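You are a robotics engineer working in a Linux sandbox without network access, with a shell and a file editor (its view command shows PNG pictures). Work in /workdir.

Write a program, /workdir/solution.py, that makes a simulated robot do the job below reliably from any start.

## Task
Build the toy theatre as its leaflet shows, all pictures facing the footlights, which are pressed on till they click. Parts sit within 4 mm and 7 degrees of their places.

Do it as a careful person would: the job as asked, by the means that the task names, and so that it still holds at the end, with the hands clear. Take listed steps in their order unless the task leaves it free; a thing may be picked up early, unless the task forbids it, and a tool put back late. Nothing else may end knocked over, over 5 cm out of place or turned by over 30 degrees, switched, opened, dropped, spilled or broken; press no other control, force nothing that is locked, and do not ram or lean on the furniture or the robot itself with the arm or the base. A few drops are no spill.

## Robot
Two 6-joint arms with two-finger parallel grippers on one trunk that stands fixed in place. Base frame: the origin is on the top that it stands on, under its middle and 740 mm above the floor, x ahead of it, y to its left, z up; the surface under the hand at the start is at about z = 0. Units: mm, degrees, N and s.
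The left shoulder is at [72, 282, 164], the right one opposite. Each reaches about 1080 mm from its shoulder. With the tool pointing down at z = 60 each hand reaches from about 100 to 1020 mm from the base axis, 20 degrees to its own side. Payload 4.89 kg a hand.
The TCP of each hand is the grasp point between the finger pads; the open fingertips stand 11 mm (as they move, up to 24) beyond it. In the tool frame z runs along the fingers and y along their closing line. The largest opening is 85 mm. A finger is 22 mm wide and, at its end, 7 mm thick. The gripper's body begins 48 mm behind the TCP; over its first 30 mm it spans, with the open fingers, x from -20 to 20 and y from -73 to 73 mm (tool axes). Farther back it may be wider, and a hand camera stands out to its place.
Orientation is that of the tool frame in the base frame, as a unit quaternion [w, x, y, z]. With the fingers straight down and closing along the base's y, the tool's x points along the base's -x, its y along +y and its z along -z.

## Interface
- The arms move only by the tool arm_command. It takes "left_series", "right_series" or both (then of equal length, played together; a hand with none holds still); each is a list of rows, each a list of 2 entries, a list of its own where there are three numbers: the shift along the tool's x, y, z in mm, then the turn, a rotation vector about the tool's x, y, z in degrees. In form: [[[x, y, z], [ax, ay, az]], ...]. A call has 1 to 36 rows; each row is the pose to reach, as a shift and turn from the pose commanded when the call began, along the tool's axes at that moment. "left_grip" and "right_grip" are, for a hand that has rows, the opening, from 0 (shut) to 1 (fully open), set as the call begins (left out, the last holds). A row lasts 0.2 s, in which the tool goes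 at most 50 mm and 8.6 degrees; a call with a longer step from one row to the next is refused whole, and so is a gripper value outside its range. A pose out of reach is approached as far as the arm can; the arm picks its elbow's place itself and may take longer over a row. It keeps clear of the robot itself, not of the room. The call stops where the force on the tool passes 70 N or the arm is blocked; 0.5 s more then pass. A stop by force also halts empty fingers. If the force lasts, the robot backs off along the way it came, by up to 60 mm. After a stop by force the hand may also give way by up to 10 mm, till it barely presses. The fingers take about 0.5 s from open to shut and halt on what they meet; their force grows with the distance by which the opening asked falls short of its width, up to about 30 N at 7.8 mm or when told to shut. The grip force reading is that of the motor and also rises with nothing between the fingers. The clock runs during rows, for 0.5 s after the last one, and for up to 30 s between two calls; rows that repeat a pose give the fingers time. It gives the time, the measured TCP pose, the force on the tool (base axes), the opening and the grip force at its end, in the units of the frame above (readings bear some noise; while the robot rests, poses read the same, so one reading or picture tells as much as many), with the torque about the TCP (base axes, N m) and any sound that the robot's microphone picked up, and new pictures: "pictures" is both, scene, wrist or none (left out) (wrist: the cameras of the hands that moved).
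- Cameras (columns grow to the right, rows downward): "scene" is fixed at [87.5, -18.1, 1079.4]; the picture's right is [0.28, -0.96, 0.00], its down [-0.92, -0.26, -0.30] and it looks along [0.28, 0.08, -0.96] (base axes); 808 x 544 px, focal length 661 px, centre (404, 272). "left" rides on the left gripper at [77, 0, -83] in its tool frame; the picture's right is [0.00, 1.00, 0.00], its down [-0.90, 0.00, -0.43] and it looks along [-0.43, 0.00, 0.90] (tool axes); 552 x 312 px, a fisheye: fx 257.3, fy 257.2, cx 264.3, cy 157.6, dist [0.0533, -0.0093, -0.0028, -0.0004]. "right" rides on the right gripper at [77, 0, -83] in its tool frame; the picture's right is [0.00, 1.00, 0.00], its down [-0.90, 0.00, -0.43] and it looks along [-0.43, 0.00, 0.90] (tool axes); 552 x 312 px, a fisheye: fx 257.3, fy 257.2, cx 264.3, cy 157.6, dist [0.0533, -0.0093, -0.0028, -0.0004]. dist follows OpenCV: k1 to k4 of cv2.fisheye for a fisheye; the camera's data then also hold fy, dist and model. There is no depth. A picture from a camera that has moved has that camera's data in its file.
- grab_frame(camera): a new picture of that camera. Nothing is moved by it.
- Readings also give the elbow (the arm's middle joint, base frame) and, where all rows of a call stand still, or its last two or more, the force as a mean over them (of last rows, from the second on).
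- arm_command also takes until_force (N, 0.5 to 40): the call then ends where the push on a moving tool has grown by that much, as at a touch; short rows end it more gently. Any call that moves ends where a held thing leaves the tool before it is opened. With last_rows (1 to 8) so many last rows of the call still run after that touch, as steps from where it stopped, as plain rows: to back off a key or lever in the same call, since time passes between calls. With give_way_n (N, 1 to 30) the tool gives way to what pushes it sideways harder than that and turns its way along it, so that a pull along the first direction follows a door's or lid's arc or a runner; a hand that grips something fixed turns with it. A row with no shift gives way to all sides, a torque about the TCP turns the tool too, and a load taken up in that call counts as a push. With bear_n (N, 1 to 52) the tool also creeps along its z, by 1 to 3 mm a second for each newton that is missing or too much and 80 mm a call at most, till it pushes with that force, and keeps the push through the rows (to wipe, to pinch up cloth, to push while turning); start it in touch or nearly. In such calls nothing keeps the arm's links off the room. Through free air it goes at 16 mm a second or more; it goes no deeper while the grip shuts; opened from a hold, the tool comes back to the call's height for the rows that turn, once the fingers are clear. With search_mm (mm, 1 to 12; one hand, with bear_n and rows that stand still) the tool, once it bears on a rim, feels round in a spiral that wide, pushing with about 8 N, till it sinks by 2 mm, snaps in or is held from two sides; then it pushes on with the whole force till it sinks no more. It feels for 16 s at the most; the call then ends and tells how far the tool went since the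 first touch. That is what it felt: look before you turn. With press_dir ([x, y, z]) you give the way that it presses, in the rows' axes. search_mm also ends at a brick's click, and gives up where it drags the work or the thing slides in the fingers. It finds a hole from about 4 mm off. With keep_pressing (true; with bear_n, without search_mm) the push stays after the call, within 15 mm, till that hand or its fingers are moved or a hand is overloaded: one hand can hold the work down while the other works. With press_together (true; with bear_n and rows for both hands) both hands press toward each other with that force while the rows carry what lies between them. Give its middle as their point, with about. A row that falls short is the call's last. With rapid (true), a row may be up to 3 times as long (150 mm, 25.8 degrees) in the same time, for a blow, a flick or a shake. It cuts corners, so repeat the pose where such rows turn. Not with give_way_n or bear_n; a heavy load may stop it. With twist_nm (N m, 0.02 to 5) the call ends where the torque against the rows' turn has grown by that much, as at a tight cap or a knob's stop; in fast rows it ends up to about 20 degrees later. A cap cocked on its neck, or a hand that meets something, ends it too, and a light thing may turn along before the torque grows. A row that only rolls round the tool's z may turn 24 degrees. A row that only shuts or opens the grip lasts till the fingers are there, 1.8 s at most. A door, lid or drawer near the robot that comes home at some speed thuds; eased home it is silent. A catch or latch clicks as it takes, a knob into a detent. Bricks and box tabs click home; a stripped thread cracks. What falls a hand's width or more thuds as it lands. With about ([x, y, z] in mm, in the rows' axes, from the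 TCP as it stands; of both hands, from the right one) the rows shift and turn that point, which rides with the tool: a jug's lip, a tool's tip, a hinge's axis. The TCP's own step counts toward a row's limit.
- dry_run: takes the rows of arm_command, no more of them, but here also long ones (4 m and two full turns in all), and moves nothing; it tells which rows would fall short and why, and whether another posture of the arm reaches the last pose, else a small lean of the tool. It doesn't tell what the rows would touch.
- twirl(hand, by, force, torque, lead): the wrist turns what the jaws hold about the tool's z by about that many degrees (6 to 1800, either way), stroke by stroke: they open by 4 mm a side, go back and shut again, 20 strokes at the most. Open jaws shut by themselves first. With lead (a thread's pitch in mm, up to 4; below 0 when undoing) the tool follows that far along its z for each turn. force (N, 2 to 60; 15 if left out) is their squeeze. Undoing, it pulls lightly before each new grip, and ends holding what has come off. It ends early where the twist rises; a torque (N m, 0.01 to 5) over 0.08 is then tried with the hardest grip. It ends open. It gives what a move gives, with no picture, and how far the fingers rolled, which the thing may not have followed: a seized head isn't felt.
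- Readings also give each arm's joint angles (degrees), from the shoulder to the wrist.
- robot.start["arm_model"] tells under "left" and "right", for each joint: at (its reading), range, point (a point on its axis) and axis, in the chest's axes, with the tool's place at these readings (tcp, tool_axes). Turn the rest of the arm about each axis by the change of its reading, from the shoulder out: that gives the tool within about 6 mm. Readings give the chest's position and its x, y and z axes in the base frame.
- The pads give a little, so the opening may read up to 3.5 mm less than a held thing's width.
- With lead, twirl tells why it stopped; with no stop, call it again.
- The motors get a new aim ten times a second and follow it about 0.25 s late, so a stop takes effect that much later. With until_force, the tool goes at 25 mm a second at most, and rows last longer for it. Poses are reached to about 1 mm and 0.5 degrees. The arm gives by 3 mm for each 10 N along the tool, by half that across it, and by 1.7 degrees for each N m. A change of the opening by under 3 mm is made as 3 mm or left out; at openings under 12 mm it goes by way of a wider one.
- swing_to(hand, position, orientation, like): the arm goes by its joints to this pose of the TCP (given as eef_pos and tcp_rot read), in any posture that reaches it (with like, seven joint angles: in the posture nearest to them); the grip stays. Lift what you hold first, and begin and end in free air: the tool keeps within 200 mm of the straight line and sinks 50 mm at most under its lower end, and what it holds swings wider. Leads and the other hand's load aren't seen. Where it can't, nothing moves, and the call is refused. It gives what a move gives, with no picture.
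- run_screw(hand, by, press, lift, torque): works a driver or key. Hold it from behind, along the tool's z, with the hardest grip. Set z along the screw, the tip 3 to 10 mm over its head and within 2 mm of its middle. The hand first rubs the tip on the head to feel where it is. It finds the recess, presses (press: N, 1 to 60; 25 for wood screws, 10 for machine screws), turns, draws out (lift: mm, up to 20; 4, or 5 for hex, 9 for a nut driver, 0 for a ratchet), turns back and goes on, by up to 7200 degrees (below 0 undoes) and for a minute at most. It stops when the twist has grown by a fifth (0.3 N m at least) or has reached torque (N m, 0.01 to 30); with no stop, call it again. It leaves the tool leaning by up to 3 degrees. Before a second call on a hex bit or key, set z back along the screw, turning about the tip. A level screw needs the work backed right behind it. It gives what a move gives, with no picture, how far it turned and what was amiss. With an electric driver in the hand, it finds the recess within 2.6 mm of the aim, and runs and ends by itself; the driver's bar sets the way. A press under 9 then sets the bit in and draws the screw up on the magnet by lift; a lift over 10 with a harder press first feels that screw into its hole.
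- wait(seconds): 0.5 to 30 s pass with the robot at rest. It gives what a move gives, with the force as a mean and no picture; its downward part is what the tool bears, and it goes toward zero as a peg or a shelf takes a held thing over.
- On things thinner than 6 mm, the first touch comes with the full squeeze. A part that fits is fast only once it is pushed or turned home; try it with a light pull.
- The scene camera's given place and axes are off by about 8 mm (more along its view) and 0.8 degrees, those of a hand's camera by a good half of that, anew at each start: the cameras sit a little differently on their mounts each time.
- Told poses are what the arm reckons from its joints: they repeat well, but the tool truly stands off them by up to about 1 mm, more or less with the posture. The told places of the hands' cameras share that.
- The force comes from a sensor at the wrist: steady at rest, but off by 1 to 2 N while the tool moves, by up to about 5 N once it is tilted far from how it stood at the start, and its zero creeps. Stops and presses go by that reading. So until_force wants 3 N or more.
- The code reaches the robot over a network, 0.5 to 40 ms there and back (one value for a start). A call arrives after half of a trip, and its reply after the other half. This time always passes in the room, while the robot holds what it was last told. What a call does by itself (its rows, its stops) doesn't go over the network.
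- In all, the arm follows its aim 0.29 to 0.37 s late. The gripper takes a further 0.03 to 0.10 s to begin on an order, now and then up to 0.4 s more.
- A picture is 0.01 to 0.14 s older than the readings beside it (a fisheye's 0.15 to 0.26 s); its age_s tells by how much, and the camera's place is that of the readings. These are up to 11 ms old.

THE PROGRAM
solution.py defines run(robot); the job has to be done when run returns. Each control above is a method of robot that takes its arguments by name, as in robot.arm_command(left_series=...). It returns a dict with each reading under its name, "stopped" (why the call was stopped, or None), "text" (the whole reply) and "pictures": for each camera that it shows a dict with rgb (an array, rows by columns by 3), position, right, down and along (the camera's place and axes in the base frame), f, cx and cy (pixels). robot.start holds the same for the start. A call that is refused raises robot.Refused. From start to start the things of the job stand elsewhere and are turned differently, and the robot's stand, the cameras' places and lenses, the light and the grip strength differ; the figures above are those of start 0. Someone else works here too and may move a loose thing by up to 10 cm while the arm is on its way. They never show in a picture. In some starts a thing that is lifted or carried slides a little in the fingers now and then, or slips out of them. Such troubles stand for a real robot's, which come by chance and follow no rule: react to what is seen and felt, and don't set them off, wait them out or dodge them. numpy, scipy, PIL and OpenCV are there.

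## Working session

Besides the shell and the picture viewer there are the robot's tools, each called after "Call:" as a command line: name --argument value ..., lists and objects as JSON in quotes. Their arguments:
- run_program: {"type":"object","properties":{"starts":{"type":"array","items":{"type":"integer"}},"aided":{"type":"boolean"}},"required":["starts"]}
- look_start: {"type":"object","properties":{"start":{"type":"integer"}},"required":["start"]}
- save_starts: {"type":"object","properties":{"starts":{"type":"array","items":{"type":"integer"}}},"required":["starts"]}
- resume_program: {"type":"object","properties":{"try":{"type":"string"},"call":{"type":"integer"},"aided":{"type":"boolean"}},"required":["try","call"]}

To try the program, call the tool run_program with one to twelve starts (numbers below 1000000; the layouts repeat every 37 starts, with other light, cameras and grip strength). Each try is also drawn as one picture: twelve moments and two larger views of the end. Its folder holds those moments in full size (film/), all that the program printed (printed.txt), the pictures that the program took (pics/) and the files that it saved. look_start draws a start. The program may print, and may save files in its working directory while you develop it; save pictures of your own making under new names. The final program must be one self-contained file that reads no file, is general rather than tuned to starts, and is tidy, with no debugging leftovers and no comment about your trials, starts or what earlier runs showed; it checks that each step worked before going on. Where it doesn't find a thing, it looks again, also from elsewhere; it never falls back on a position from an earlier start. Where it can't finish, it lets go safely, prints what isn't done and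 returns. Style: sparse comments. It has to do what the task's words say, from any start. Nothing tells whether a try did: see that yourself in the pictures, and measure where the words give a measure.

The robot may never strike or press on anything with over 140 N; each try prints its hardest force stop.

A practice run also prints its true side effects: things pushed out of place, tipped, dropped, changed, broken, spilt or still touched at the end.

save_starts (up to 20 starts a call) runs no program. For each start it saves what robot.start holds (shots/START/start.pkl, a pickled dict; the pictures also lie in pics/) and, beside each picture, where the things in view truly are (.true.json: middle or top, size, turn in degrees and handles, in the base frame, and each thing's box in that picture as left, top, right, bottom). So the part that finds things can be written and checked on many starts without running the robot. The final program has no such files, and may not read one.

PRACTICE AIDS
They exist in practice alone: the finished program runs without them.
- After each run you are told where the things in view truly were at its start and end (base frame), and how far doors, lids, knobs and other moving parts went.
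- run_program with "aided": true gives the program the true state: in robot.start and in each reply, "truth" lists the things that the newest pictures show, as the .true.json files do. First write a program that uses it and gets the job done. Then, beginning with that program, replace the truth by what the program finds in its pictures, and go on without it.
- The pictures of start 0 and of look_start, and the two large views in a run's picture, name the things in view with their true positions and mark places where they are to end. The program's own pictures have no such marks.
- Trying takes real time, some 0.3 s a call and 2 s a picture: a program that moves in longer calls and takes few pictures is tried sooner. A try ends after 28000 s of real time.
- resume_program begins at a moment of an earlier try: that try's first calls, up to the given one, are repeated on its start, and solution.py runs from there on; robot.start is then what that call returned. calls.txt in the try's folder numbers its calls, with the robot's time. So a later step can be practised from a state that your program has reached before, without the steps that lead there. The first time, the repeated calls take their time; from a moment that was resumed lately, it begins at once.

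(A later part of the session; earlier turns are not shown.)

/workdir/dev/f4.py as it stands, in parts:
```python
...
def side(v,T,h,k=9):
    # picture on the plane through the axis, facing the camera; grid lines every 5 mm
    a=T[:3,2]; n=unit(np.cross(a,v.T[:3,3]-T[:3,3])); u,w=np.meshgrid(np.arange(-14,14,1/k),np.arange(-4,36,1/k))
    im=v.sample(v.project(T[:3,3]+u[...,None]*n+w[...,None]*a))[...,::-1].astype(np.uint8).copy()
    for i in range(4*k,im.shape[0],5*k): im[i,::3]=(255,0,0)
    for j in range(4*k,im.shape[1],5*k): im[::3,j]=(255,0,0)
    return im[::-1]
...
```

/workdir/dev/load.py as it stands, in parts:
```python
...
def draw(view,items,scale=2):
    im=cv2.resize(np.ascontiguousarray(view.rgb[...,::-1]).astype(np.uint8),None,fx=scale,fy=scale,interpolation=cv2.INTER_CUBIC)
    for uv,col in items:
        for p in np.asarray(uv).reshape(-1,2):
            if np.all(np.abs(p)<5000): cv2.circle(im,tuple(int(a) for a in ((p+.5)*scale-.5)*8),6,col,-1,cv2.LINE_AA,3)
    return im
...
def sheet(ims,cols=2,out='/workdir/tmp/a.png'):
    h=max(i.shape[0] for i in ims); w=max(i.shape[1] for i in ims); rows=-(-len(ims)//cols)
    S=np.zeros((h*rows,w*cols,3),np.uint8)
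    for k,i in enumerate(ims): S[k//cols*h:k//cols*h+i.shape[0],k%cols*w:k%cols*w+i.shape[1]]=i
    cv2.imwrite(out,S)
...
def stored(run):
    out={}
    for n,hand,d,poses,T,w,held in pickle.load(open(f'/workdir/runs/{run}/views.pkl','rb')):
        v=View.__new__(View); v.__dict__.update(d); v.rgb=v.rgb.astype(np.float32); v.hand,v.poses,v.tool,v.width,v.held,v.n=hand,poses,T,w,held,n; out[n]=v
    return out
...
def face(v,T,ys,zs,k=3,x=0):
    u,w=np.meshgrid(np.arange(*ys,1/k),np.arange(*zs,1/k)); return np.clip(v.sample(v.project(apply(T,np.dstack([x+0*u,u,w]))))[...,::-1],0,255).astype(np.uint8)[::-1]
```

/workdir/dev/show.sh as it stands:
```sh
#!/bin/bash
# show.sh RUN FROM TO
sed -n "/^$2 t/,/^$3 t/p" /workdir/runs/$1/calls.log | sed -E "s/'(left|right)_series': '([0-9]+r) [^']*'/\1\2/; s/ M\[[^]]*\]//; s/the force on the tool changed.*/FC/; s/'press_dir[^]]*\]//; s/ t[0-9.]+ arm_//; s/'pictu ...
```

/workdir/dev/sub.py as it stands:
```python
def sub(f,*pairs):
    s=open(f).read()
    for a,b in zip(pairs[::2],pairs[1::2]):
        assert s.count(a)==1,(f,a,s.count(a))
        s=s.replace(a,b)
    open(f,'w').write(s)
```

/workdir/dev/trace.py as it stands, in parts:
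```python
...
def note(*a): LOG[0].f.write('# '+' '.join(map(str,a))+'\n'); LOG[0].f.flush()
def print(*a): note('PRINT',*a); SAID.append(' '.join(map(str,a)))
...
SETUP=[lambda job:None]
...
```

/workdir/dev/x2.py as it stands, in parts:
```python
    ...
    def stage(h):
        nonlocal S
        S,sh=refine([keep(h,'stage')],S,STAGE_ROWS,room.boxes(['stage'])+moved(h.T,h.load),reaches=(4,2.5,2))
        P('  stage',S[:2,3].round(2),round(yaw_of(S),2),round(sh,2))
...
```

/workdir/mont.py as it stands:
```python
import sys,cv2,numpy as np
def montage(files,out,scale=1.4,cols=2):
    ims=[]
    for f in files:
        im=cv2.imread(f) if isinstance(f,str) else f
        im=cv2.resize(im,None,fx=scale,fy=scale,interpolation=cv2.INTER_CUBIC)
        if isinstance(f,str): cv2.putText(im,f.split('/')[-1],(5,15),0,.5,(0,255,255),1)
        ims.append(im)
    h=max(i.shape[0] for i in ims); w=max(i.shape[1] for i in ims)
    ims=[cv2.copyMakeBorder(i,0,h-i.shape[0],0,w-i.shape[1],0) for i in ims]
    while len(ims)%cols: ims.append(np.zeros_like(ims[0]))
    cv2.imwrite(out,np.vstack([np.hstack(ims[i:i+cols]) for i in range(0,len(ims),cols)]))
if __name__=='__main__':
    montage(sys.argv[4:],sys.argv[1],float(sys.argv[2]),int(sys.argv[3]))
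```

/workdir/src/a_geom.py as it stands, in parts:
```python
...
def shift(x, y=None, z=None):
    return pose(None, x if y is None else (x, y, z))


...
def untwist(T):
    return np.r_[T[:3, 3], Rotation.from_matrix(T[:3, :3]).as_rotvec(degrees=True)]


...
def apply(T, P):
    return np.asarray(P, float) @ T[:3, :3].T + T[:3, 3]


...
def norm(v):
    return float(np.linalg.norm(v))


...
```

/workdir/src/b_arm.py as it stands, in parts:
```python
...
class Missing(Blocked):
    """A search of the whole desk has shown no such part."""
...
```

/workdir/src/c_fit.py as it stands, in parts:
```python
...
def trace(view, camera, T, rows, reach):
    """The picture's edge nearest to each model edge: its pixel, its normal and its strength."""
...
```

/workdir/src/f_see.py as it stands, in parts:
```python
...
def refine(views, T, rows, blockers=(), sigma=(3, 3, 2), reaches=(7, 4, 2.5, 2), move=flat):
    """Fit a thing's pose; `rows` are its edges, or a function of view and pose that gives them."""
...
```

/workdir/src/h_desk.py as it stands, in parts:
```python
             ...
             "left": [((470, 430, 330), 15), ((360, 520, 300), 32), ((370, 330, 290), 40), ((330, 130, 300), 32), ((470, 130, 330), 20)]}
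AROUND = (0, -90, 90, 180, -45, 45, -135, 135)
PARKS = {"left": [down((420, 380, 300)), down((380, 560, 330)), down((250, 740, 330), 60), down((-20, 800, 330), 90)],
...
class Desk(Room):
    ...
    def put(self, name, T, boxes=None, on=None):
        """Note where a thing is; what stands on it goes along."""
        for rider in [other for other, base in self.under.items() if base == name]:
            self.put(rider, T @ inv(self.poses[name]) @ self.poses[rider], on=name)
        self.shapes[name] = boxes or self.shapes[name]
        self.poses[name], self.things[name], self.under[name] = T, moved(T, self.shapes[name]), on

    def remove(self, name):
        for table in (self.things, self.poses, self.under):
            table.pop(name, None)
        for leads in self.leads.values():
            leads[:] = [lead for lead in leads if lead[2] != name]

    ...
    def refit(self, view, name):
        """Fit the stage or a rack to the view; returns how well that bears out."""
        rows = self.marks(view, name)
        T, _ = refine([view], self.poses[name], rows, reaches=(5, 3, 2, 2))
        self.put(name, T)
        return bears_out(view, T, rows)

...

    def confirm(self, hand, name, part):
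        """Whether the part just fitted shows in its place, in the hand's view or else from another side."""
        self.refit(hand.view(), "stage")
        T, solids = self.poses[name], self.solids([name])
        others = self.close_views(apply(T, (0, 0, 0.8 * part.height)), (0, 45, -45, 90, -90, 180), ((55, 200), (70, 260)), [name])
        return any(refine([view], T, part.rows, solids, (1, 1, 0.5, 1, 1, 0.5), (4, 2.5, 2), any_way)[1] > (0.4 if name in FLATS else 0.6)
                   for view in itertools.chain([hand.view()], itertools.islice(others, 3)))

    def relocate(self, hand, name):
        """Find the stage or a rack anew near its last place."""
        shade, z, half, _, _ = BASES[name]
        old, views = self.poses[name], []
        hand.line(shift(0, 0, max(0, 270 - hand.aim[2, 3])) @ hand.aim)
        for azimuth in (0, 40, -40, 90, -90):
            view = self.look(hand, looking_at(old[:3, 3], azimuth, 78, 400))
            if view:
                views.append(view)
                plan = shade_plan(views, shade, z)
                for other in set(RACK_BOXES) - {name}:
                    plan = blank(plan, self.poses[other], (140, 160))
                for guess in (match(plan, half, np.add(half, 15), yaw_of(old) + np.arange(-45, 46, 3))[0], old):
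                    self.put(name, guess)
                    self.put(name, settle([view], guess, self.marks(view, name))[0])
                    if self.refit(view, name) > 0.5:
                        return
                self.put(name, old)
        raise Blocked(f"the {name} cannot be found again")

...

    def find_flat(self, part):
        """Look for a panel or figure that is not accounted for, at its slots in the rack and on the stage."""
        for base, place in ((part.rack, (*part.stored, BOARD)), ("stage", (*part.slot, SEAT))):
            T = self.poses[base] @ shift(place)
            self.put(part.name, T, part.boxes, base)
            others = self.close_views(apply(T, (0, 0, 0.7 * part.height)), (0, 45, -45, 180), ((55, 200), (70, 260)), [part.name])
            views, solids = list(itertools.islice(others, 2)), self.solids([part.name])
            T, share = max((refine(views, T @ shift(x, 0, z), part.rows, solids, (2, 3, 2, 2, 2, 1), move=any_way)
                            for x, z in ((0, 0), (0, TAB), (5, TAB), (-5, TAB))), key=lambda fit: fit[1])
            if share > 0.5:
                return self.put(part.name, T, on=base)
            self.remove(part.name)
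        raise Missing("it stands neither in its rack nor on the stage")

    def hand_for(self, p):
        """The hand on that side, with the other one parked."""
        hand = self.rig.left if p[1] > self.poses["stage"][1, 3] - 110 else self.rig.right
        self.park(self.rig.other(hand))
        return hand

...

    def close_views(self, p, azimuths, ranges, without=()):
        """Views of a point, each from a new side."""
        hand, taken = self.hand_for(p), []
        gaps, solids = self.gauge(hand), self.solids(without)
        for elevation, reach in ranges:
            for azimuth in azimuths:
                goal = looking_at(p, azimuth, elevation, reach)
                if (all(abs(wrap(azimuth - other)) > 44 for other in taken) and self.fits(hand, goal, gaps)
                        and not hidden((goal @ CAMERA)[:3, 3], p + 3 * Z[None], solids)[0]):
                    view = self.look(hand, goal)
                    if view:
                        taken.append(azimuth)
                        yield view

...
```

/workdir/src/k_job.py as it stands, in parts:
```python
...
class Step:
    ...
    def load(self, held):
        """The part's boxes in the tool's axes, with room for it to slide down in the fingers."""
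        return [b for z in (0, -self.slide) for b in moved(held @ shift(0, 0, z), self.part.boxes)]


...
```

```bash
cd /workdir && cat > solution.py <<'E'
exec(open('/workdir/dev/trace.py').read())
def setup(job):
    do=job.do; d=job.desk
    job.todo=job.todo[2:11]
    def do2(step):
        d.remove(step.name); do(step)
        d.remove(step.name); d.find_flat(step.part); note('UNDER',step.name,d.under[step.name],untwist(inv(d.poses['stage']@step.seat)@d.poses[step.name]).round(1).tolist())
    job.do=do2
SETUP[0]=setup
E
```

```text
(no output)
```

Call:
run_program --starts '[45,3]'

```text
start 45: the program ran to its end; ended at 433 s after 258 calls; force stops 0; side effects: none; picture: runs/034_start45/film.png
truly, at the start (base frame, mm): theatre stage middle [349.0, 39.0, 14.0], turned -89.0 degrees; waves panel middle [291.0, 279.0, 27.0], turned -90.0 degrees; sailing boat figure middle [412.0, -285.0, 44.0], turned -93.0 degrees; whale figure middle [417.0, -186.0, 37.0], turned -93.0 degrees; lighthouse figure middle [485.0, -229.0, 58.0], turned -93.0 degrees; houses panel middle [361.0, 279.0, 41.0], turned -90.0 degrees; fir tree figure middle [481.0, -299.0, 59.0], turned -93.0 degrees; clock tower figure middle [488.0, -159.0, 60.0], turned -93.0 degrees; hills panel middle [431.0, 279.0, 54.0], turned -90.0 degrees; sky panel middle [503.0, 279.0, 68.0], turned -90.0 degrees; pillar middle [407.0, -380.0, 77.0], turned -93.0 degrees; finial middle [212.0, 255.0, 16.0], turned -42.0 degrees; pillar middle [477.0, -384.0, 77.0], turned -93.0 degrees; finial middle [521.0, 110.0, 16.0], turned -132.0 degrees; theatre header middle [300.0, -240.0, 30.0], turned 136.0 degrees; footlight middle [319.0, 524.0, 8.0], turned 97.0 degrees
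truly, at the end (base frame, mm): theatre stage middle [351.0, 38.0, 14.0], turned -89.0 degrees; waves panel middle [299.0, 37.0, 25.0], turned -89.0 degrees; sailing boat figure middle [320.0, 78.0, 42.0], turned -89.0 degrees; whale figure middle [322.0, 10.0, 35.0], turned -89.0 degrees; lighthouse figure middle [344.0, -26.0, 56.0], turned -89.0 degrees; houses panel middle [366.0, 38.0, 39.0], turned -89.0 degrees; fir tree figure middle [483.0, -299.0, 59.0], turned -93.0 degrees; clock tower figure middle [490.0, -159.0, 60.0], turned -93.0 degrees; hills panel middle [407.0, 39.0, 52.0], turned -89.0 degrees; sky panel middle [503.0, 279.0, 68.0], turned -90.0 degrees; pillar middle [408.0, -380.0, 77.0], turned -93.0 degrees; finial middle [212.0, 255.0, 16.0], turned -42.0 degrees; pillar middle [478.0, -384.0, 77.0], turned -93.0 degrees; finial middle [521.0, 110.0, 16.0], turned -132.0 degrees; theatre header middle [301.0, -240.0, 30.0], turned 136.0 degrees; footlight middle [319.0, 524.0, 8.0], turned 97.0 degrees
d can take it from its rack | clock tower: no hand can take it from its rack | Stopped: no hand can take it from its rack. Not done: clock tower, fir tree, sky.

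start 3: the program ran to its end; ended at 1025 s after 575 calls; force stops 0; side effects: none; picture: runs/034_start3/film.png
truly, at the start (base frame, mm): theatre stage middle [358.0, 44.0, 14.0], turned -94.0 degrees; waves panel middle [291.0, 279.0, 27.0], turned -90.0 degrees; sailing boat figure middle [403.0, -293.0, 44.0], turned -88.0 degrees; whale figure middle [400.0, -194.0, 37.0], turned -88.0 degrees; lighthouse figure middle [472.0, -231.0, 58.0], turned -88.0 degrees; houses panel middle [361.0, 279.0, 41.0], turned -90.0 degrees; fir tree figure middle [474.0, -301.0, 59.0], turned -88.0 degrees; clock tower figure middle [469.0, -161.0, 60.0], turned -88.0 degrees; hills panel middle [431.0, 279.0, 54.0], turned -90.0 degrees; sky panel middle [503.0, 279.0, 68.0], turned -90.0 degrees; pillar middle [406.0, -388.0, 77.0], turned -88.0 degrees; finial middle [203.0, 356.0, 16.0], turned -9.0 degrees; pillar middle [476.0, -386.0, 77.0], turned -88.0 degrees; finial middle [222.0, 475.0, 16.0], turned 34.0 degrees; theatre header middle [277.0, -220.0, 30.0], turned -33.0 degrees; footlight middle [154.0, 324.0, 9.0], turned 163.0 degrees
truly, at the end (base frame, mm): theatre stage middle [360.0, 41.0, 14.0], turned -94.0 degrees; waves panel middle [308.0, 45.0, 25.0], turned -94.0 degrees; sailing boat figure middle [332.0, 83.0, 42.0], turned -94.0 degrees; whale figure middle [328.0, 17.0, 35.0], turned -94.0 degrees; lighthouse figure middle [348.0, -23.0, 56.0], turned -94.0 degrees; houses panel middle [374.0, 40.0, 39.0], turned -94.0 degrees; fir tree figure middle [400.0, 105.0, 35.0], turned -92.0 degrees; clock tower figure middle [396.0, 43.0, 58.0], turned -94.0 degrees; hills panel middle [420.0, 37.0, 52.0], turned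 -94.0 degrees; sky panel middle [441.0, 35.0, 66.0], turned -94.0 degrees; pillar middle [408.0, -387.0, 77.0], turned -87.0 degrees; finial middle [203.0, 356.0, 16.0], turned -9.0 degrees; pillar middle [478.0, -383.0, 77.0], turned -87.0 degrees; finial middle [222.0, 475.0, 16.0], turned 34.0 degrees; theatre header middle [276.0, -223.0, 30.0], turned -30.0 degrees; footlight middle [154.0, 324.0, 9.0], turned 163.0 degrees
fir tree: it does not go home | fir tree: it does not go home | The theatre is built.
```

```bash
cd /workdir; python dev/sum.py 034; for s in 45 3; do python - $s <<'E'
import sys,re
L=open(f'/workdir/runs/034_start{sys.argv[1]}/calls.log').read().split('\n'); out=[]
for l in L:
    if l.startswith('# > find_flat'): out.append('\n'+l[14:]+':')
    elif l.startswith('# refine 2v'): out.append(l.split()[-1][:-1])
    elif l.startswith('# UNDER'): out.append(l[8:])
print(' '.join(out))
E
done
```

```text
3 1025s/467: waves@23: 47 13 12 3 0 | whale@49: 48 12 11 0 0 | boat@77: 48 12 11 0 0 | house@105: 48 12 11 1 0 | hills@157: 48 12 11 0 0 | clock@185: 48 8 -4 -5 48 8 -4 | fir t@220: 47 15 13 13 12 48 13 13 12 12 12 12 RELOC-stage 48 13 12 12 12 11 48 13 12 12 12 48 13 13 13 13 48 13 13 11 11 10 10 10 48 12 11 10 10 10 48 12 13 12 13 [it does not go home] 93 48 13 12 12 12 48 12 12 12 12 RELOC-stage 48 13 11 11 11 11 48 12 13 13 13 48 12 13 13 13 48 12 13 13 12 12 12 48 11 13 13 12 12 11 10 9 8 7 6 48 8 5 3! 94 48 7 2 0 | sky@440: 48 13 13 10 0 [The theatre is built.]
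45 433s/181: waves@23: 48 13 12 5 0 | house@101: 48 13 11 0 0 | clock@177: [no hand can take it from its rack]!!!!! [no hand can take it from its rack. ]

waves: 1.00 0.54 0.33 0.51 
waves: 0.31 0.24 0.24 0.34 0.99 0.50 0.42 0.57 waves stage [-1.6, 0.5, 0.7, -0.2, 1.4, -0.2] 
whale: 0.98 0.52 0.20 0.42 
whale: 0.19 0.17 0.11 0.16 0.98 0.31 0.34 0.55 whale stage [-0.7, -0.8, -0.5, 0.9, 0.4, 0.1] 
boat: 0.85 0.32 0.25 0.61 
boat: 0.21 0.20 0.12 0.16 0.89 0.45 0.27 0.53 boat stage [-1.2, -0.0, -0.9, -0.3, 3.5, -0.1] 
houses: 0.99 0.42 0.44 0.64 
houses: 0.31 0.26 0.24 0.33 0.87 0.47 0.35 0.64 houses stage [2.2, -0.4, 0.3, -0.3, -1.7, -0.2] 
lighthouse: 0.79 0.46 0.44 0.44 
lighthouse: 0.19 0.18 0.14 0.19 0.91 0.67 0.60 0.63 lighthouse stage [-0.1, -0.1, -1.1, -0.2, 0.2, -0.7] 
hills: 0.98 0.52 0.47 0.79 
hills: 0.20 0.23 0.25 0.16 0.93 0.64 0.35 0.76 hills stage [-1.2, -0.0, 0.8, 0.1, -0.7, 0.1] 
clock tower: 0.93 0.61 0.51 0.66

waves: 1.00 0.38 0.32 0.72 
waves: 0.32 0.27 0.27 0.37 0.99 0.49 0.42 0.70 waves stage [-1.6, 0.2, 1.0, -0.3, 1.1, -0.2] 
whale: 1.00 0.49 0.17 0.47 
whale: 0.21 0.21 0.14 0.19 0.96 0.55 0.40 0.60 whale stage [1.0, -0.1, -0.1, 0.5, -0.1, -0.6] 
boat: 0.84 0.41 0.33 0.67 
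boat: 0.19 0.17 0.14 0.17 0.87 0.58 0.41 0.71 boat stage [-1.3, -0.5, 2.8, 0.3, -0.4, 0.4] 
houses: 0.98 0.45 0.49 0.67 
houses: 0.27 0.25 0.26 0.15 0.77 0.57 0.43 0.61 houses stage [3.1, -0.4, 0.1, -0.2, -1.5, -0.1] 
lighthouse: 0.77 0.60 0.34 0.58 
lighthouse: 0.20 0.17 0.15 0.17 0.90 0.73 0.66 0.57 lighthouse stage [0.5, -0.9, -0.7, -0.2, 0.2, -0.9] 
hills: 0.98 0.56 0.48 0.82 
hills: 0.27 0.27 0.26 0.22 0.94 0.59 0.49 0.82 hills stage [0.1, -0.0, -0.4, 0.0, -0.4, -0.0] 
clock tower: 0.94 0.79 0.57 0.77 
clock tower: 0.21 0.22 0.16 0.17 0.89 0.77 0.49 0.82 clock tower stage [-2.0, -0.1, -0.4, -0.3, 0.9, 0.5] 
fir tree: 0.91 0.54 0.28 0.83 
fir tree: 0.24 0.18 0.15 0.19 0.44 0.51 0.48 0.48 fir tree stage [-0.8, -0.4, 16.5, -0.7, -0.0, -0.6] 
sky: 0.89 0.68 0.64 0.52 
sky: 0.37 0.33 0.34 0.27 0.94 0.62 0.57 0.54 sky stage [0.0, -0.3, -0.1, -0.0, 0.9, -0.1]
```

```bash
cd /workdir && dev/show.sh 034_start3 185 262 125 | grep -v "^# leads" | grep -v "^[0-9]* {[a-z]*1r}" | head -120
```

```text
185 {left8r, P} -> [405.7, 19.9, 164.9] w14.0 F0.5 
# refine 2v T(423.2,37.7,7.0|y-4.1 t0) => [T(423.3,37.6,6.6|y-4.1 t0) 0.94]
# refine 2v T(423.2,37.7,21.0|y-4.1 t0) => [T(423.7,37.6,19.6|y-4.1 t1) 0.59]
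# refine 2v T(428.2,37.3,21.0|y-4.1 t0) => [T(424.5,37.7,28.9|y-3.9 t2) 0.49]
# refine 2v T(418.2,38.0,21.0|y-4.1 t0) => [T(421.8,37.6,8.6|y-4.1 t2) 0.82]
# UNDER hills stage [0.1, -0.0, -0.4, 0.0, -0.4, -0.0]
# PRINT hills: in place
# SNAP clock tower at call 185
# > find_flat clock tower
186 {left11r} -> [420.4, 379.4, 301.2] w14.0 F0.2 
187 {right7r, P} -> [441.6, -160.6, 175.0] w14.0 F-0.1 
188 {right8r, P} -> [449.2, -178.5, 174.8] w14.0 F-0.4 
# refine 2v T(467.2,-160.5,9.0|y2.3 t0) => [T(467.3,-160.3,6.6|y4.5 t1) 0.94]
# refine 2v T(467.2,-160.5,23.0|y2.3 t0) => [T(467.4,-160.4,20.5|y4.9 t1) 0.79]
# refine 2v T(472.2,-160.3,23.0|y2.3 t0) => [T(469.3,-160.4,24.6|y2.9 t0) 0.57]
# refine 2v T(462.2,-160.7,23.0|y2.3 t0) => [T(466.7,-160.5,7.9|y2.6 t1) 0.77]
189 {right9r, g0.18, P} -> [468.3, -160.1, 177.4] w16.7 F-0.1 
# refit . figures => 0.78
191 {right8r, uf10, P} -> [468.1, -159.6, 152.4] w16.7 F0.7 
# refit . figures => 0.79
# > take right clock tower clock tower T(468.1,-159.9,92.6|y-85.4 t179)
193 {right12r, uf8} -> [468.2, -159.3, 92.2] w16.7 F0.0 
195 {right4r, g0.0} -> [468.2, -160.3, 92.6] w3.2 F-0.1 
196 {right6r} -> [468.4, -159.7, 145.4] w2.9 F-0.6 
# > insert right clock tower
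197 {right10r, P} -> [440.8, 44.0, 229.0] w2.9 F-0.4 
# refit . stage => 0.86
198 {right3r} -> [400.5, 43.0, 228.2] w2.9 F-0.5 
199 {right20r, uf10, P} -> [401.1, 43.4, 141.2] w2.9 F0.1 
#    err [0.1, -0.5, 48.2, -0.2, -0.0, 0.1]
# refit . stage => 0.82
201 {right20r, uf16} -> [404.1, 44.4, 101.0] w2.9 F0.5 
#    err [3.5, 0.3, 8.0, -0.2, -0.0, 0.1]
204 {right11r, uf4} -> [400.5, 44.2, 89.0] w2.9 F0.0 
#    err [-0.0, -0.1, -4.0, -0.2, -0.0, 0.1]
205 {right2r, uf10} -> [400.5, 44.1, 87.9] w2.9 F4.6 
#    err [-0.0, -0.2, -5.1, -0.2, -0.0, 0.1]
206 {right4r} -> [400.4, 43.9, 101.0] w2.9 F-0.4 
207 {right7r} -> [401.0, 44.0, 140.6] w2.9 F-1.0 
208 {right3r, uf10, P} -> [401.0, 44.1, 140.6] w2.9 F-0.7 
#    err [0.5, -0.2, 47.6, -0.2, -0.0, 0.1]
# refit . stage => 0.81
210 {right20r, uf16} -> [397.6, 44.0, 101.2] w2.9 F0.0 
#    err [-3.2, -0.5, 8.2, -0.2, -0.0, 0.1]
213 {right11r, uf4} -> [400.6, 44.1, 89.1] w2.9 F0.0 
#    err [-0.4, 0.5, -3.9, 0.3, 0.2, -0.1]
214 {right4r, g0.16} -> [400.6, 44.1, 89.1] w14.0 F-0.1 
215 {right7r, P} -> [400.4, 43.9, 154.3] w14.0 F-0.4 
# refit . stage => 0.79
# refine 1v T(400.7,44.3,7.0|y-4.1 t0) => [T(400.0,43.3,6.8|y-4.1 t2) 0.44]
# confirm right clock tower => True
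# > find_flat clock tower
216 {right14r, P} -> [441.1, -160.7, 174.9] w14.0 F-0.1 
217 {right8r, P} -> [448.4, -177.6, 174.7] w14.0 F-0.6 
# refine 2v T(467.1,-160.4,9.0|y2.4 t0) => [T(466.3,-159.7,8.6|y2.4 t1) 0.21]
# refine 2v T(467.1,-160.4,23.0|y2.4 t0) => [T(467.4,-158.8,20.9|y2.5 t1) 0.22]
# refine 2v T(472.1,-160.2,23.0|y2.4 t0) => [T(470.2,-160.6,21.9|y2.6 t1) 0.16]
# refine 2v T(462.1,-160.6,23.0|y2.4 t0) => [T(463.1,-158.1,23.1|y2.8 t4) 0.17]
218 {right6r} -> [399.5, -280.2, 300.5] w14.0 F-0.5 
219 {left12r, P} -> [375.0, 44.3, 172.4] w14.0 F0.4 
220 {left8r, P} -> [382.8, 26.8, 172.9] w14.0 F0.8 
# refine 2v T(400.7,44.3,7.0|y-4.1 t0) => [T(398.7,44.4,6.6|y-3.5 t1) 0.89]
# refine 2v T(400.7,44.3,21.0|y-4.1 t0) => [T(399.5,44.2,19.7|y-3.5 t1) 0.77]
# refine 2v T(405.7,44.0,21.0|y-4.1 t0) => [T(403.5,44.6,20.8|y-4.4 t1) 0.49]
# refine 2v T(395.7,44.7,21.0|y-4.1 t0) => [T(400.3,44.1,17.7|y-3.9 t2) 0.82]
# UNDER clock tower stage [-2.0, -0.1, -0.4, -0.3, 0.9, 0.5]
# PRINT clock tower: in place
# SNAP fir tree at call 220
# > find_flat fir tree
221 {left10r} -> [420.6, 379.1, 300.1] w14.0 F0.2 
222 {right6r, P} -> [448.1, -300.6, 174.1] w14.0 F-0.2 
223 {right8r, P} -> [455.4, -318.8, 174.0] w14.0 F-0.5 
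# refine 2v T(473.0,-300.2,9.0|y2.4 t0) => [T(474.5,-298.6,7.7|y2.3 t0) 0.91]
# refine 2v T(473.0,-300.2,23.0|y2.4 t0) => [T(474.3,-298.8,20.0|y2.4 t4) 0.54]
# refine 2v T(478.0,-300.0,23.0|y2.4 t0) => [T(478.2,-302.2,24.1|y2.8 t1) 0.28]
# refine 2v T(468.0,-300.4,23.0|y2.4 t0) => [T(474.1,-298.7,8.0|y2.1 t0) 0.83]
224 {right9r, g0.18, P} -> [473.8, -298.8, 177.7] w16.7 F-0.5 
# refit . figures => 0.64
226 {right8r, uf10, P} -> [474.3, -296.6, 152.0] w16.7 F0.2 
# refit . figures => 0.61
# > take right fir tree fir tree T(474.0,-296.5,89.7|y-87.6 t180)
228 {right13r, uf8} -> [474.3, -296.7, 89.3] w16.7 F0.4 
230 {right4r, g0.0} -> [474.0, -296.7, 89.6] w2.9 F0.7 
231 {right6r} -> [474.2, -296.7, 142.4] w2.9 F-1.0 
# > insert right fir tree
232 {right15r, P} -> [443.7, 99.3, 227.6] w2.9 F-0.2 
# refit . stage => 0.86
233 {right2r} -> [405.2, 98.8, 227.6] w2.9 F-0.1 
234 {right21r, uf10, P} -> [404.9, 99.0, 136.3] w2.9 F0.4 
#    err [0.1, 0.2, 47.4, -0.1, -0.1, 0.1]
# refit . stage => 0.81
236 {right19r, uf16} -> [408.9, 99.6, 104.3] w2.9 F15.4 
#    err [4.5, 1.1, 15.4, 0.1, -0.2, 0.1]
241 {right9r, uf4} -> [405.1, 98.9, 104.2] w2.9 F0.7  FC
#    err [1.0, -0.1, 12.9, -0.0, -0.3, 0.1]
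242 {right18r, , 'bear_n': 4} -> [404.1, 98.4, 103.9] w2.9 F4.4 
#    err [0.0, -0.9, 12.6, -0.2, -0.3, 0.1]
243 {right9r, uf5} -> [404.6, 98.6, 103.6] w2.9 F1.1  FC
#    err [0.3, -0.5, 12.3, -0.1, -0.2, 0.1]
244 {right4r} -> [404.5, 98.1, 118.6] w2.9 F-0.6 
245 {right4r} -> [404.6, 97.8, 139.3] w2.9 F-0.7 
246 {right3r, uf10, P} -> [404.5, 99.0, 139.5] w2.9 F-0.8 
#    err [-0.7, 0.2, 48.2, 0.2, 0.4, 0.1]
# refit . stage => 0.80
248 {right20r, uf16} -> [401.5, 99.1, 104.0] w2.9 F11.4 
#    err [-3.0, 0.0, 12.7, 0.0, -0.1, -0.3]
251 {right11r, uf4} -> [404.8, 99.2, 103.7] w2.9 F0.6  FC
#    err [0.2, 0.3, 12.7, -0.1, 0.0, -0.3]
252 {right18r, , 'bear_n': 4} -> [404.8, 99.2, 103.4] w2.9 F4.2 
#    err [0.2, 0.0, 12.4, -0.2, -0.0, -0.4]
253 {right9r, uf5} -> [405.0, 99.1, 102.8] w2.9 F0.9  FC
#    err [0.3, 0.3, 11.8, 0.0, 0.1, -0.4]
254 {right18r, , 'bear_n': 4} -> [404.7, 99.0, 102.8] w2.9 F4.5 
#    err [0.1, 0.0, 11.8, -0.1, 0.0, -0.4]
255 {right9r, uf5} -> [404.9, 99.4, 102.6] w2.9 F0.0  FC
#    err [0.3, 0.7, 11.6, 0.1, 0.0, -0.4]
256 {right4r} -> [404.7, 98.4, 117.3] w2.9 F-0.7 
257 {right4r} -> [404.6, 98.7, 139.3] w2.9 F-0.5 
# > relocate right stage
258 {right4r} -> [404.4, 98.6, 269.8] w2.9 F-0.9 
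```

```bash
cd /workdir && dev/show.sh 034_start3 408 436 125 | grep -v "^# leads" | grep -v "^[0-9]* {[a-z]*1r}" | head -70; python - <<'E'
exec(open('dev/load.py').read())
V=stored('034_start3'); ks=[k for k in V if 232<=k<=440]; print(ks)
pick=[234,ks[len(ks)//2],[k for k in ks if k<=425][-1]]+[k for k in ks if k>425][:3]; print(pick)
sheet([draw(V[k],[],2)[150:,250:850] for k in pick],3)
E
```

```text
408 {right8r, uf5} -> [405.8, 103.7, 92.9] w2.9 F-0.1  FC
#    err [0.5, 5.2, 9.2, 0.1, 0.2, 0.2]
409 {right18r, , 'bear_n': 4} -> [405.4, 103.7, 92.2] w2.9 F4.3 
#    err [0.2, 5.3, 8.5, 0.2, 0.1, 0.2]
410 {right7r, uf5} -> [405.0, 103.9, 90.9] w2.9 F0.6  FC
#    err [-0.2, 5.5, 7.2, 0.2, 0.1, 0.2]
411 {right8r, uf10} -> [405.1, 104.1, 90.0] w2.9 F-0.3  FC
#    err [-0.3, 5.6, 6.3, 0.1, 0.2, 0.2]
412 {right4r} -> [405.1, 103.1, 104.9] w2.9 F-0.6 
413 {right5r} -> [405.1, 103.0, 131.4] w2.9 F-0.3 
414 {right3r, uf10, P} -> [404.1, 99.2, 131.6] w2.9 F-0.3 
#    err [-0.9, 0.6, 47.9, 0.1, 0.2, 0.2]
# refit . stage => 0.74
417 {right20r, uf16} -> [401.3, 99.0, 91.9] w3.2 F1.4 
#    err [-2.9, 0.1, 8.2, -0.2, -0.3, 0.1]
420 {right11r, uf4} -> [404.6, 93.5, 88.9] w2.9 F0.9  FC
#    err [0.4, -5.0, 5.2, -0.1, -0.1, -0.1]
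421 {right7r, uf10} -> [404.1, 93.7, 86.4] w2.9 F0.3  FC
#    err [-0.1, -4.8, 2.7, -0.1, -0.1, -0.1]
422 {right4r} -> [404.2, 93.2, 102.4] w2.9 F-0.8 
423 {right5r} -> [404.1, 93.4, 131.8] w2.9 F0.1 
# PRINT fir tree: it does not go home
# > back_off
424 {right4r, uf12} -> [403.9, 93.1, 177.3] w2.9 F-0.9 
#    err [-0.3, -5.5, 93.6, -0.1, -0.1, -0.1]
# > insert right fir tree
425 {right5r, P} -> [445.5, 98.0, 228.4] w2.9 F-0.2 
# refit . stage => 0.84
426 {right3r} -> [400.0, 98.3, 228.7] w2.9 F-0.2 
427 {right22r, uf10, P} -> [400.1, 99.5, 131.5] w2.9 F0.4 
#    err [0.1, 0.6, 47.8, 0.2, 0.1, -0.1]
# refit . stage => 0.74
429 {right19r, uf16} -> [403.4, 99.3, 91.1] w2.9 F-0.1 
#    err [3.5, 0.4, 7.4, 0.2, 0.1, -0.2]
432 {right11r, uf4} -> [400.4, 99.7, 86.2] w2.9 F1.0  FC
#    err [0.7, 0.2, 2.5, -0.1, -0.1, 0.2]
433 {right5r, uf10} -> [400.0, 100.2, 83.4] w2.9 F-0.3  FC
#    err [0.4, 0.8, -0.3, -0.1, -0.2, 0.4]
434 {right4r, g0.16} -> [399.5, 99.5, 84.3] w14.0 F0.1 
435 {right7r, P} -> [399.8, 99.6, 152.5] w14.0 F-0.4 
# refit . stage => 0.73
# refine 1v T(399.4,98.3,7.0|y-3.7 t0) => [T(400.0,98.2,7.0|y-4.5 t1) 1.00]
# confirm right fir tree => True
# > find_flat fir tree
436 {right14r, P} -> [448.0, -298.5, 173.8] w14.0 F-0.3 
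[232, 234, 246, 259, 260, 262, 273, 283, 293, 306, 317, 328, 330, 340, 351, 352, 354, 365, 375, 385, 397, 414, 425, 427, 435, 436, 437, 439, 440]
[234, 351, 425, 427, 435, 436]
```

View /workdir/tmp/a.png

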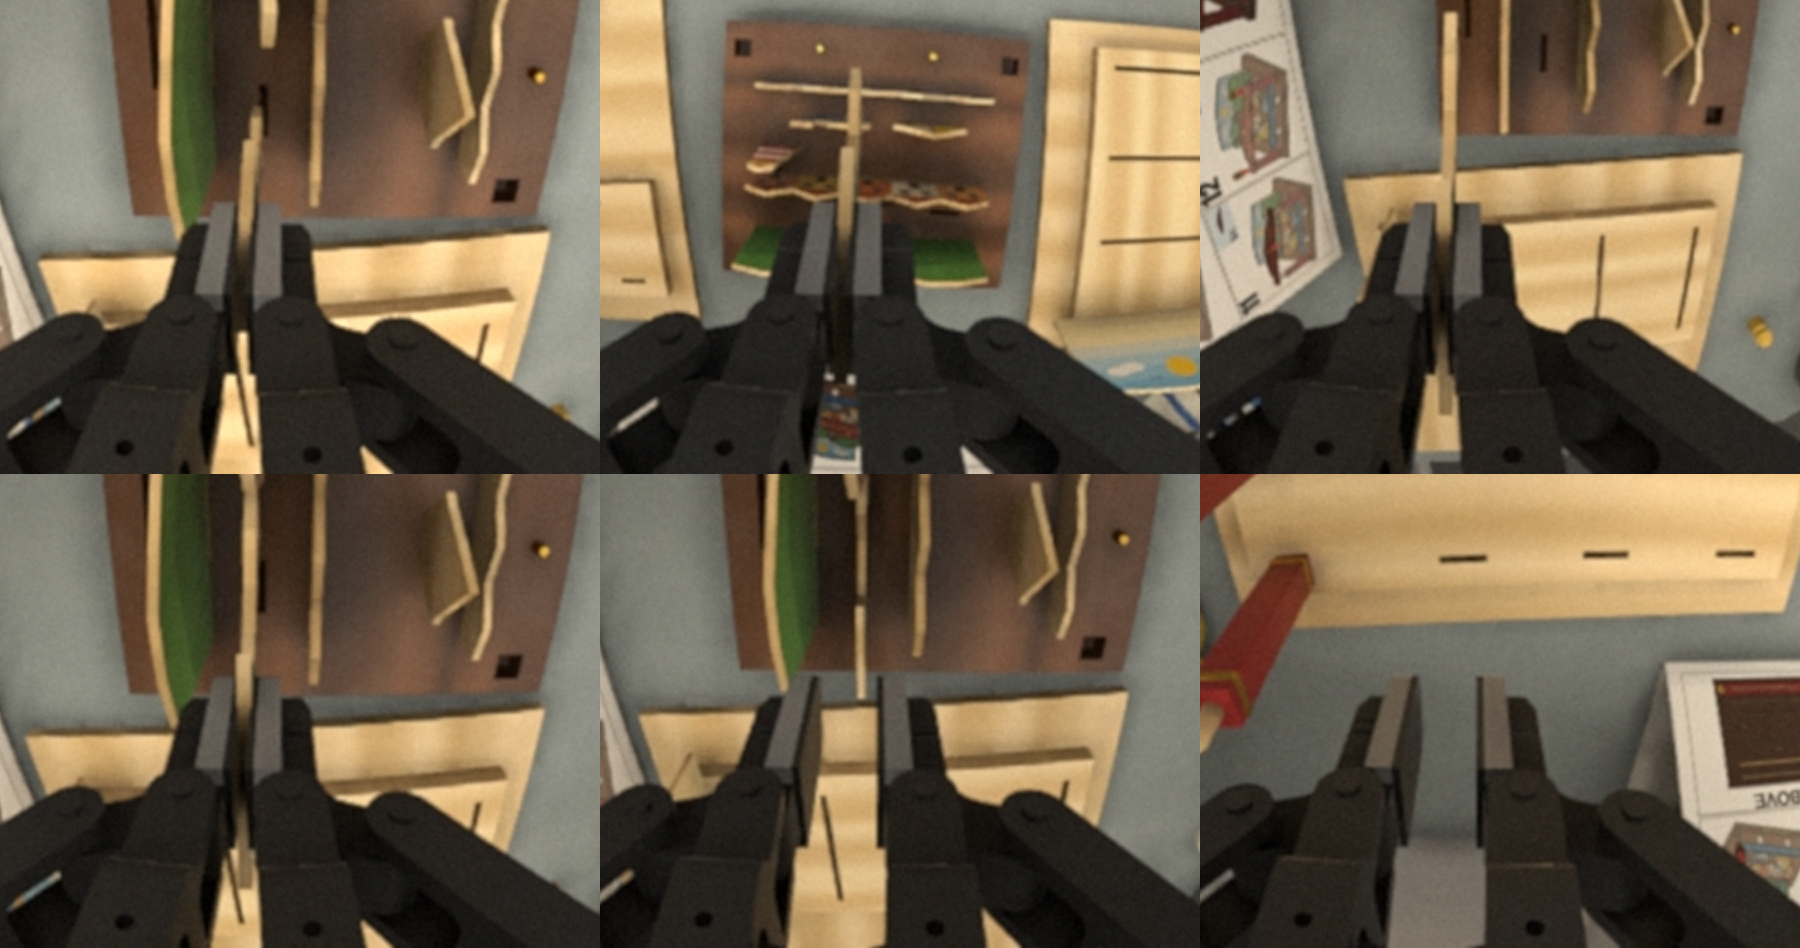

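```bash
cd /workdir && python - <<'E'
import glob,re,collections
C=collections.Counter(); ex=[]; conf=[]
for d in sorted(glob.glob('/workdir/runs/02[2-8]_start*')):
    try: L=open(d+'/calls.log').read().split('\n')
    except: continue
    cur=None; n=0; rim=[]
    for i,l in enumerate(L):
        if l.startswith('# SNAP'): cur=l[7:].split(' at')[0]; n=0; rim=[]
        if "'until_force': 16" in l: n+=1; rim.append(L[i+1].split(',')[2] if 'err' in L[i+1] else '?')
        if l.startswith('# PRINT') and 'in place' in l and n:
            C[(cur.split()[0] in('pillar','header'),n)]+=1
            if n>1 or abs(float(rim[0])-12.5)>3 and cur!='header': ex.append((d[-11:],cur,rim))
print(C); print(*ex,sep='\n')
E
```

```text
Counter({(False, 1): 341, (True, 1): 104, (True, 2): 2, (False, 2): 1})
('025_start10', 'lighthouse', [' 18.6'])
('025_start12', 'whale', [' 16.9'])
('025_start12', 'boat', [' 17.0'])
('025_start12', 'fir tree', [' 16.8'])
('025_start20', 'lighthouse', [' 15.8'])
('025_start20', 'pillar 1', [' 17.7'])
('025_start25', 'waves', [' 9.2'])
('025_start25', 'whale', [' 7.7'])
('025_start25', 'boat', [' 0.1'])
('025_start25', 'houses', [' 4.3'])
('025_start25', 'lighthouse', [' -4.3'])
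('025_start25', 'clock tower', [' -3.8'])
('025_start28', 'fir tree', [' 22.1', ' 12.6'])
('025_start28', 'header', [' 8.6', ' 26.7'])
('026_start34', 'header', [' 18.0', ' 17.2'])
('027_start11', 'hills', [' 17.7'])
('027_start37', 'boat', [' 18.6'])
('027_start37', 'hills', [' 21.0'])
('027_start42', 'boat', [' 15.7'])
('028_start39', 'whale', [' 37.4'])
('028_start40', 'houses', [' 34.3'])
('028_start50', 'hills', [' 18.0'])
('028_start52', 'waves', [' 16.2'])
('028_start53', 'lighthouse', [' 42.8'])
('028_start58', 'lighthouse', [' 16.6'])
('028_start58', 'clock tower', [' 16.2'])
```

```bash
cd /workdir && python - <<'E'
exec(open('/workdir/dev/sub.py').read())
s=open('src/h_desk.py').read()
a=s.index('    def confirm('); b=s.index('    def relocate(')
s=s[:a]+'''    def confirm(self, hand, name, part):
        """Whether the part just fitted shows in its place, in the hand's view or from another side; a flat must show its face."""
        self.refit(hand.view(), "stage")
        T, solids = self.poses[name], self.solids([name])
        azimuths = FACING if name in FLATS else AROUND
        others = self.close_views(apply(T, (0, 0, 0.8 * part.height)), azimuths, ((55, 200), (70, 260)), [name], hand)
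        return any(refine([view], T, part.rows, solids, (1, 1, 0.5, 1, 1, 0.5), (4, 2.5, 2), any_way)[1] > 0.6
                   for view in itertools.chain([hand.view()] * (name not in FLATS), itertools.islice(others, 3)))

'''+s[b:]
a=s.index('    def find_flat('); b=s.index('    def hand_for(')
s=s[:a]+'''    def find_flat(self, part):
        """Look for a panel or figure that is not accounted for, in or on its slots in the rack and the stage."""
        for base, place in ((part.rack, (*part.stored, BOARD)), ("stage", (*part.slot, SEAT))):
            self.put(part.name, self.poses[base] @ shift(place), part.boxes, base)
            p = apply(self.poses[part.name], (0, 0, 0.7 * part.height))
            views = list(itertools.islice(self.close_views(p, FACING, ((55, 200), (70, 260)), [part.name]), 2))
            for view in views:
                self.refit(view, base)
            slot, solids = self.poses[part.name], self.solids([part.name])
            T, share = max((refine(views, slot @ shift(x, 0, z), part.rows, solids, (2, 3, 2, 2, 2, 1), move=any_way)
                            for x, z in ((0, 0), (0, TAB), (5, TAB), (-5, TAB))), key=lambda fit: fit[1])
            if share > 0.6:
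                return self.put(part.name, T if norm((T - slot)[:3, 3]) > 6 else slot, on=base)
            self.remove(part.name)
        raise Missing("it stands neither in its rack nor on the stage")

'''+s[b:]
open('src/h_desk.py','w').write(s)
sub('src/h_desk.py','AROUND = (0, -90, 90, 180, -45, 45, -135, 135)','AROUND, FACING = (0, -90, 90, 180, -45, 45, -135, 135), (0, 45, -45, 180, 135, -135)',
'''ranges, without=()):
        """Views of a point, each from a new side."""
        hand, taken = self.hand_for(p), []''','''ranges, without=(), hand=None):
        """Views of a point, each from a new side."""
        hand, taken = hand or self.hand_for(p), []''')
E
cat > solution.py <<'E'
exec(open('/workdir/dev/trace.py').read())
def setup(job):
    do=job.do; d=job.desk
    def do2(step):
        if step.name in FLATS: d.remove(step.name)
        do(step)
    job.do=do2
SETUP[0]=setup
E
```

```text
(no output)
```

Call:
run_program --starts '[45,3,37]'

```text
start 45: the program ran to its end; ended at 865 s after 481 calls; force stops 0; side effects: none; picture: runs/035_start45/film.png
truly, at the start (base frame, mm): theatre stage middle [349.0, 39.0, 14.0], turned -89.0 degrees; waves panel middle [291.0, 279.0, 27.0], turned -90.0 degrees; sailing boat figure middle [412.0, -285.0, 44.0], turned -93.0 degrees; whale figure middle [417.0, -186.0, 37.0], turned -93.0 degrees; lighthouse figure middle [485.0, -229.0, 58.0], turned -93.0 degrees; houses panel middle [361.0, 279.0, 41.0], turned -90.0 degrees; fir tree figure middle [481.0, -299.0, 59.0], turned -93.0 degrees; clock tower figure middle [488.0, -159.0, 60.0], turned -93.0 degrees; hills panel middle [431.0, 279.0, 54.0], turned -90.0 degrees; sky panel middle [503.0, 279.0, 68.0], turned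 -90.0 degrees; pillar middle [407.0, -380.0, 77.0], turned -93.0 degrees; finial middle [212.0, 255.0, 16.0], turned -42.0 degrees; pillar middle [477.0, -384.0, 77.0], turned -93.0 degrees; finial middle [521.0, 110.0, 16.0], turned -132.0 degrees; theatre header middle [300.0, -240.0, 30.0], turned 136.0 degrees; footlight middle [319.0, 524.0, 8.0], turned 97.0 degrees
truly, at the end (base frame, mm): theatre stage middle [351.0, 39.0, 14.0], turned -89.0 degrees; waves panel middle [299.0, 38.0, 25.0], turned -89.0 degrees; sailing boat figure middle [320.0, 78.0, 42.0], turned -89.0 degrees; whale figure middle [321.0, 13.0, 35.0], turned -89.0 degrees; lighthouse figure middle [345.0, -25.0, 56.0], turned -89.0 degrees; houses panel middle [366.0, 40.0, 39.0], turned -89.0 degrees; fir tree figure middle [388.0, 100.0, 57.0], turned -89.0 degrees; clock tower figure middle [387.0, 45.0, 58.0], turned -89.0 degrees; hills panel middle [410.0, 40.0, 52.0], turned -89.0 degrees; sky panel middle [428.0, 41.0, 66.0], turned -89.0 degrees; pillar middle [271.0, 135.0, 75.0], turned -89.0 degrees; finial middle [272.0, 135.0, 148.0], turned -147.0 degrees; pillar middle [275.0, -60.0, 75.0], turned -89.0 degrees; finial middle [275.0, -60.0, 148.0], turned 139.0 degrees; theatre header middle [273.0, 37.0, 146.0], turned -89.0 degrees; footlight middle [270.0, 78.0, 29.0], turned 141.0 degrees
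The theatre is built.

start 3: the program ran to its end; ended at 958 s after 523 calls; force stops 0; side effects: none; picture: runs/035_start3/film.png
truly, at the start (base frame, mm): theatre stage middle [358.0, 44.0, 14.0], turned -94.0 degrees; waves panel middle [291.0, 279.0, 27.0], turned -90.0 degrees; sailing boat figure middle [403.0, -293.0, 44.0], turned -88.0 degrees; whale figure middle [400.0, -194.0, 37.0], turned -88.0 degrees; lighthouse figure middle [472.0, -231.0, 58.0], turned -88.0 degrees; houses panel middle [361.0, 279.0, 41.0], turned -90.0 degrees; fir tree figure middle [474.0, -301.0, 59.0], turned -88.0 degrees; clock tower figure middle [469.0, -161.0, 60.0], turned -88.0 degrees; hills panel middle [431.0, 279.0, 54.0], turned -90.0 degrees; sky panel middle [503.0, 279.0, 68.0], turned -90.0 degrees; pillar middle [406.0, -388.0, 77.0], turned -88.0 degrees; finial middle [203.0, 356.0, 16.0], turned -9.0 degrees; pillar middle [476.0, -386.0, 77.0], turned -88.0 degrees; finial middle [222.0, 475.0, 16.0], turned 34.0 degrees; theatre header middle [277.0, -220.0, 30.0], turned -33.0 degrees; footlight middle [154.0, 324.0, 9.0], turned 163.0 degrees
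truly, at the end (base frame, mm): theatre stage middle [364.0, 44.0, 14.0], turned -95.0 degrees; waves panel middle [312.0, 49.0, 25.0], turned -95.0 degrees; sailing boat figure middle [338.0, 87.0, 42.0], turned -95.0 degrees; whale figure middle [332.0, 20.0, 35.0], turned -95.0 degrees; lighthouse figure middle [351.0, -19.0, 56.0], turned -95.0 degrees; houses panel middle [378.0, 43.0, 39.0], turned -95.0 degrees; fir tree figure middle [405.0, 102.0, 57.0], turned -95.0 degrees; clock tower figure middle [400.0, 46.0, 58.0], turned -95.0 degrees; hills panel middle [424.0, 39.0, 52.0], turned -95.0 degrees; sky panel middle [444.0, 38.0, 66.0], turned -95.0 degrees; pillar middle [294.0, 148.0, 75.0], turned -95.0 degrees; finial middle [294.0, 148.0, 148.0], turned 107.0 degrees; pillar middle [278.0, -47.0, 75.0], turned -94.0 degrees; finial middle [279.0, -47.0, 148.0], turned 106.0 degrees; theatre header middle [286.0, 51.0, 146.0], turned -94.0 degrees; footlight middle [287.0, 91.0, 29.0], turned -65.0 degrees
The theatre is built.

start 37: the program ran to its end; ended at 1061 s after 579 calls; force stops 0; side effects: none; picture: runs/035_start37/film.png
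truly, at the start (base frame, mm): theatre stage middle [336.0, 134.0, 14.0], turned -90.0 degrees; waves panel middle [291.0, 379.0, 27.0], turned -90.0 degrees; sailing boat figure middle [417.0, -190.0, 44.0], turned -89.0 degrees; whale figure middle [415.0, -90.0, 37.0], turned -89.0 degrees; lighthouse figure middle [486.0, -128.0, 58.0], turned -89.0 degrees; houses panel middle [361.0, 379.0, 41.0], turned -90.0 degrees; fir tree figure middle [487.0, -198.0, 59.0], turned -89.0 degrees; clock tower figure middle [484.0, -58.0, 60.0], turned -89.0 degrees; hills panel middle [431.0, 379.0, 54.0], turned -90.0 degrees; sky panel middle [503.0, 379.0, 68.0], turned -90.0 degrees; pillar middle [419.0, -285.0, 77.0], turned -89.0 degrees; finial middle [263.0, 430.0, 25.0], turned -16.0 degrees; pillar middle [489.0, -283.0, 77.0], turned -89.0 degrees; finial middle [159.0, 480.0, 16.0], turned -86.0 degrees; theatre header middle [224.0, -16.0, 28.0], turned -3.0 degrees; footlight middle [314.0, 254.0, 9.0], turned 158.0 degrees
truly, at the end (base frame, mm): theatre stage middle [337.0, 135.0, 14.0], turned -90.0 degrees; waves panel middle [285.0, 135.0, 25.0], turned -90.0 degrees; sailing boat figure middle [306.0, 175.0, 42.0], turned -90.0 degrees; whale figure middle [308.0, 109.0, 35.0], turned -90.0 degrees; lighthouse figure middle [331.0, 70.0, 56.0], turned -90.0 degrees; houses panel middle [349.0, 135.0, 39.0], turned -90.0 degrees; fir tree figure middle [373.0, 194.0, 57.0], turned -90.0 degrees; clock tower figure middle [372.0, 140.0, 58.0], turned -90.0 degrees; hills panel middle [397.0, 135.0, 52.0], turned -90.0 degrees; sky panel middle [417.0, 135.0, 66.0], turned -90.0 degrees; pillar middle [259.0, 233.0, 75.0], turned -90.0 degrees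; finial middle [259.0, 233.0, 148.0], turned 148.0 degrees; pillar middle [259.0, 37.0, 75.0], turned -90.0 degrees; finial middle [259.0, 36.0, 148.0], turned 169.0 degrees; theatre header middle [259.0, 135.0, 146.0], turned -90.0 degrees; footlight middle [257.0, 175.0, 29.0], turned 173.0 degrees
finial 1: it is not where it was | finial 1: it has slipped out of the left hand | finial 1: it does not go home | The theatre is built.
```

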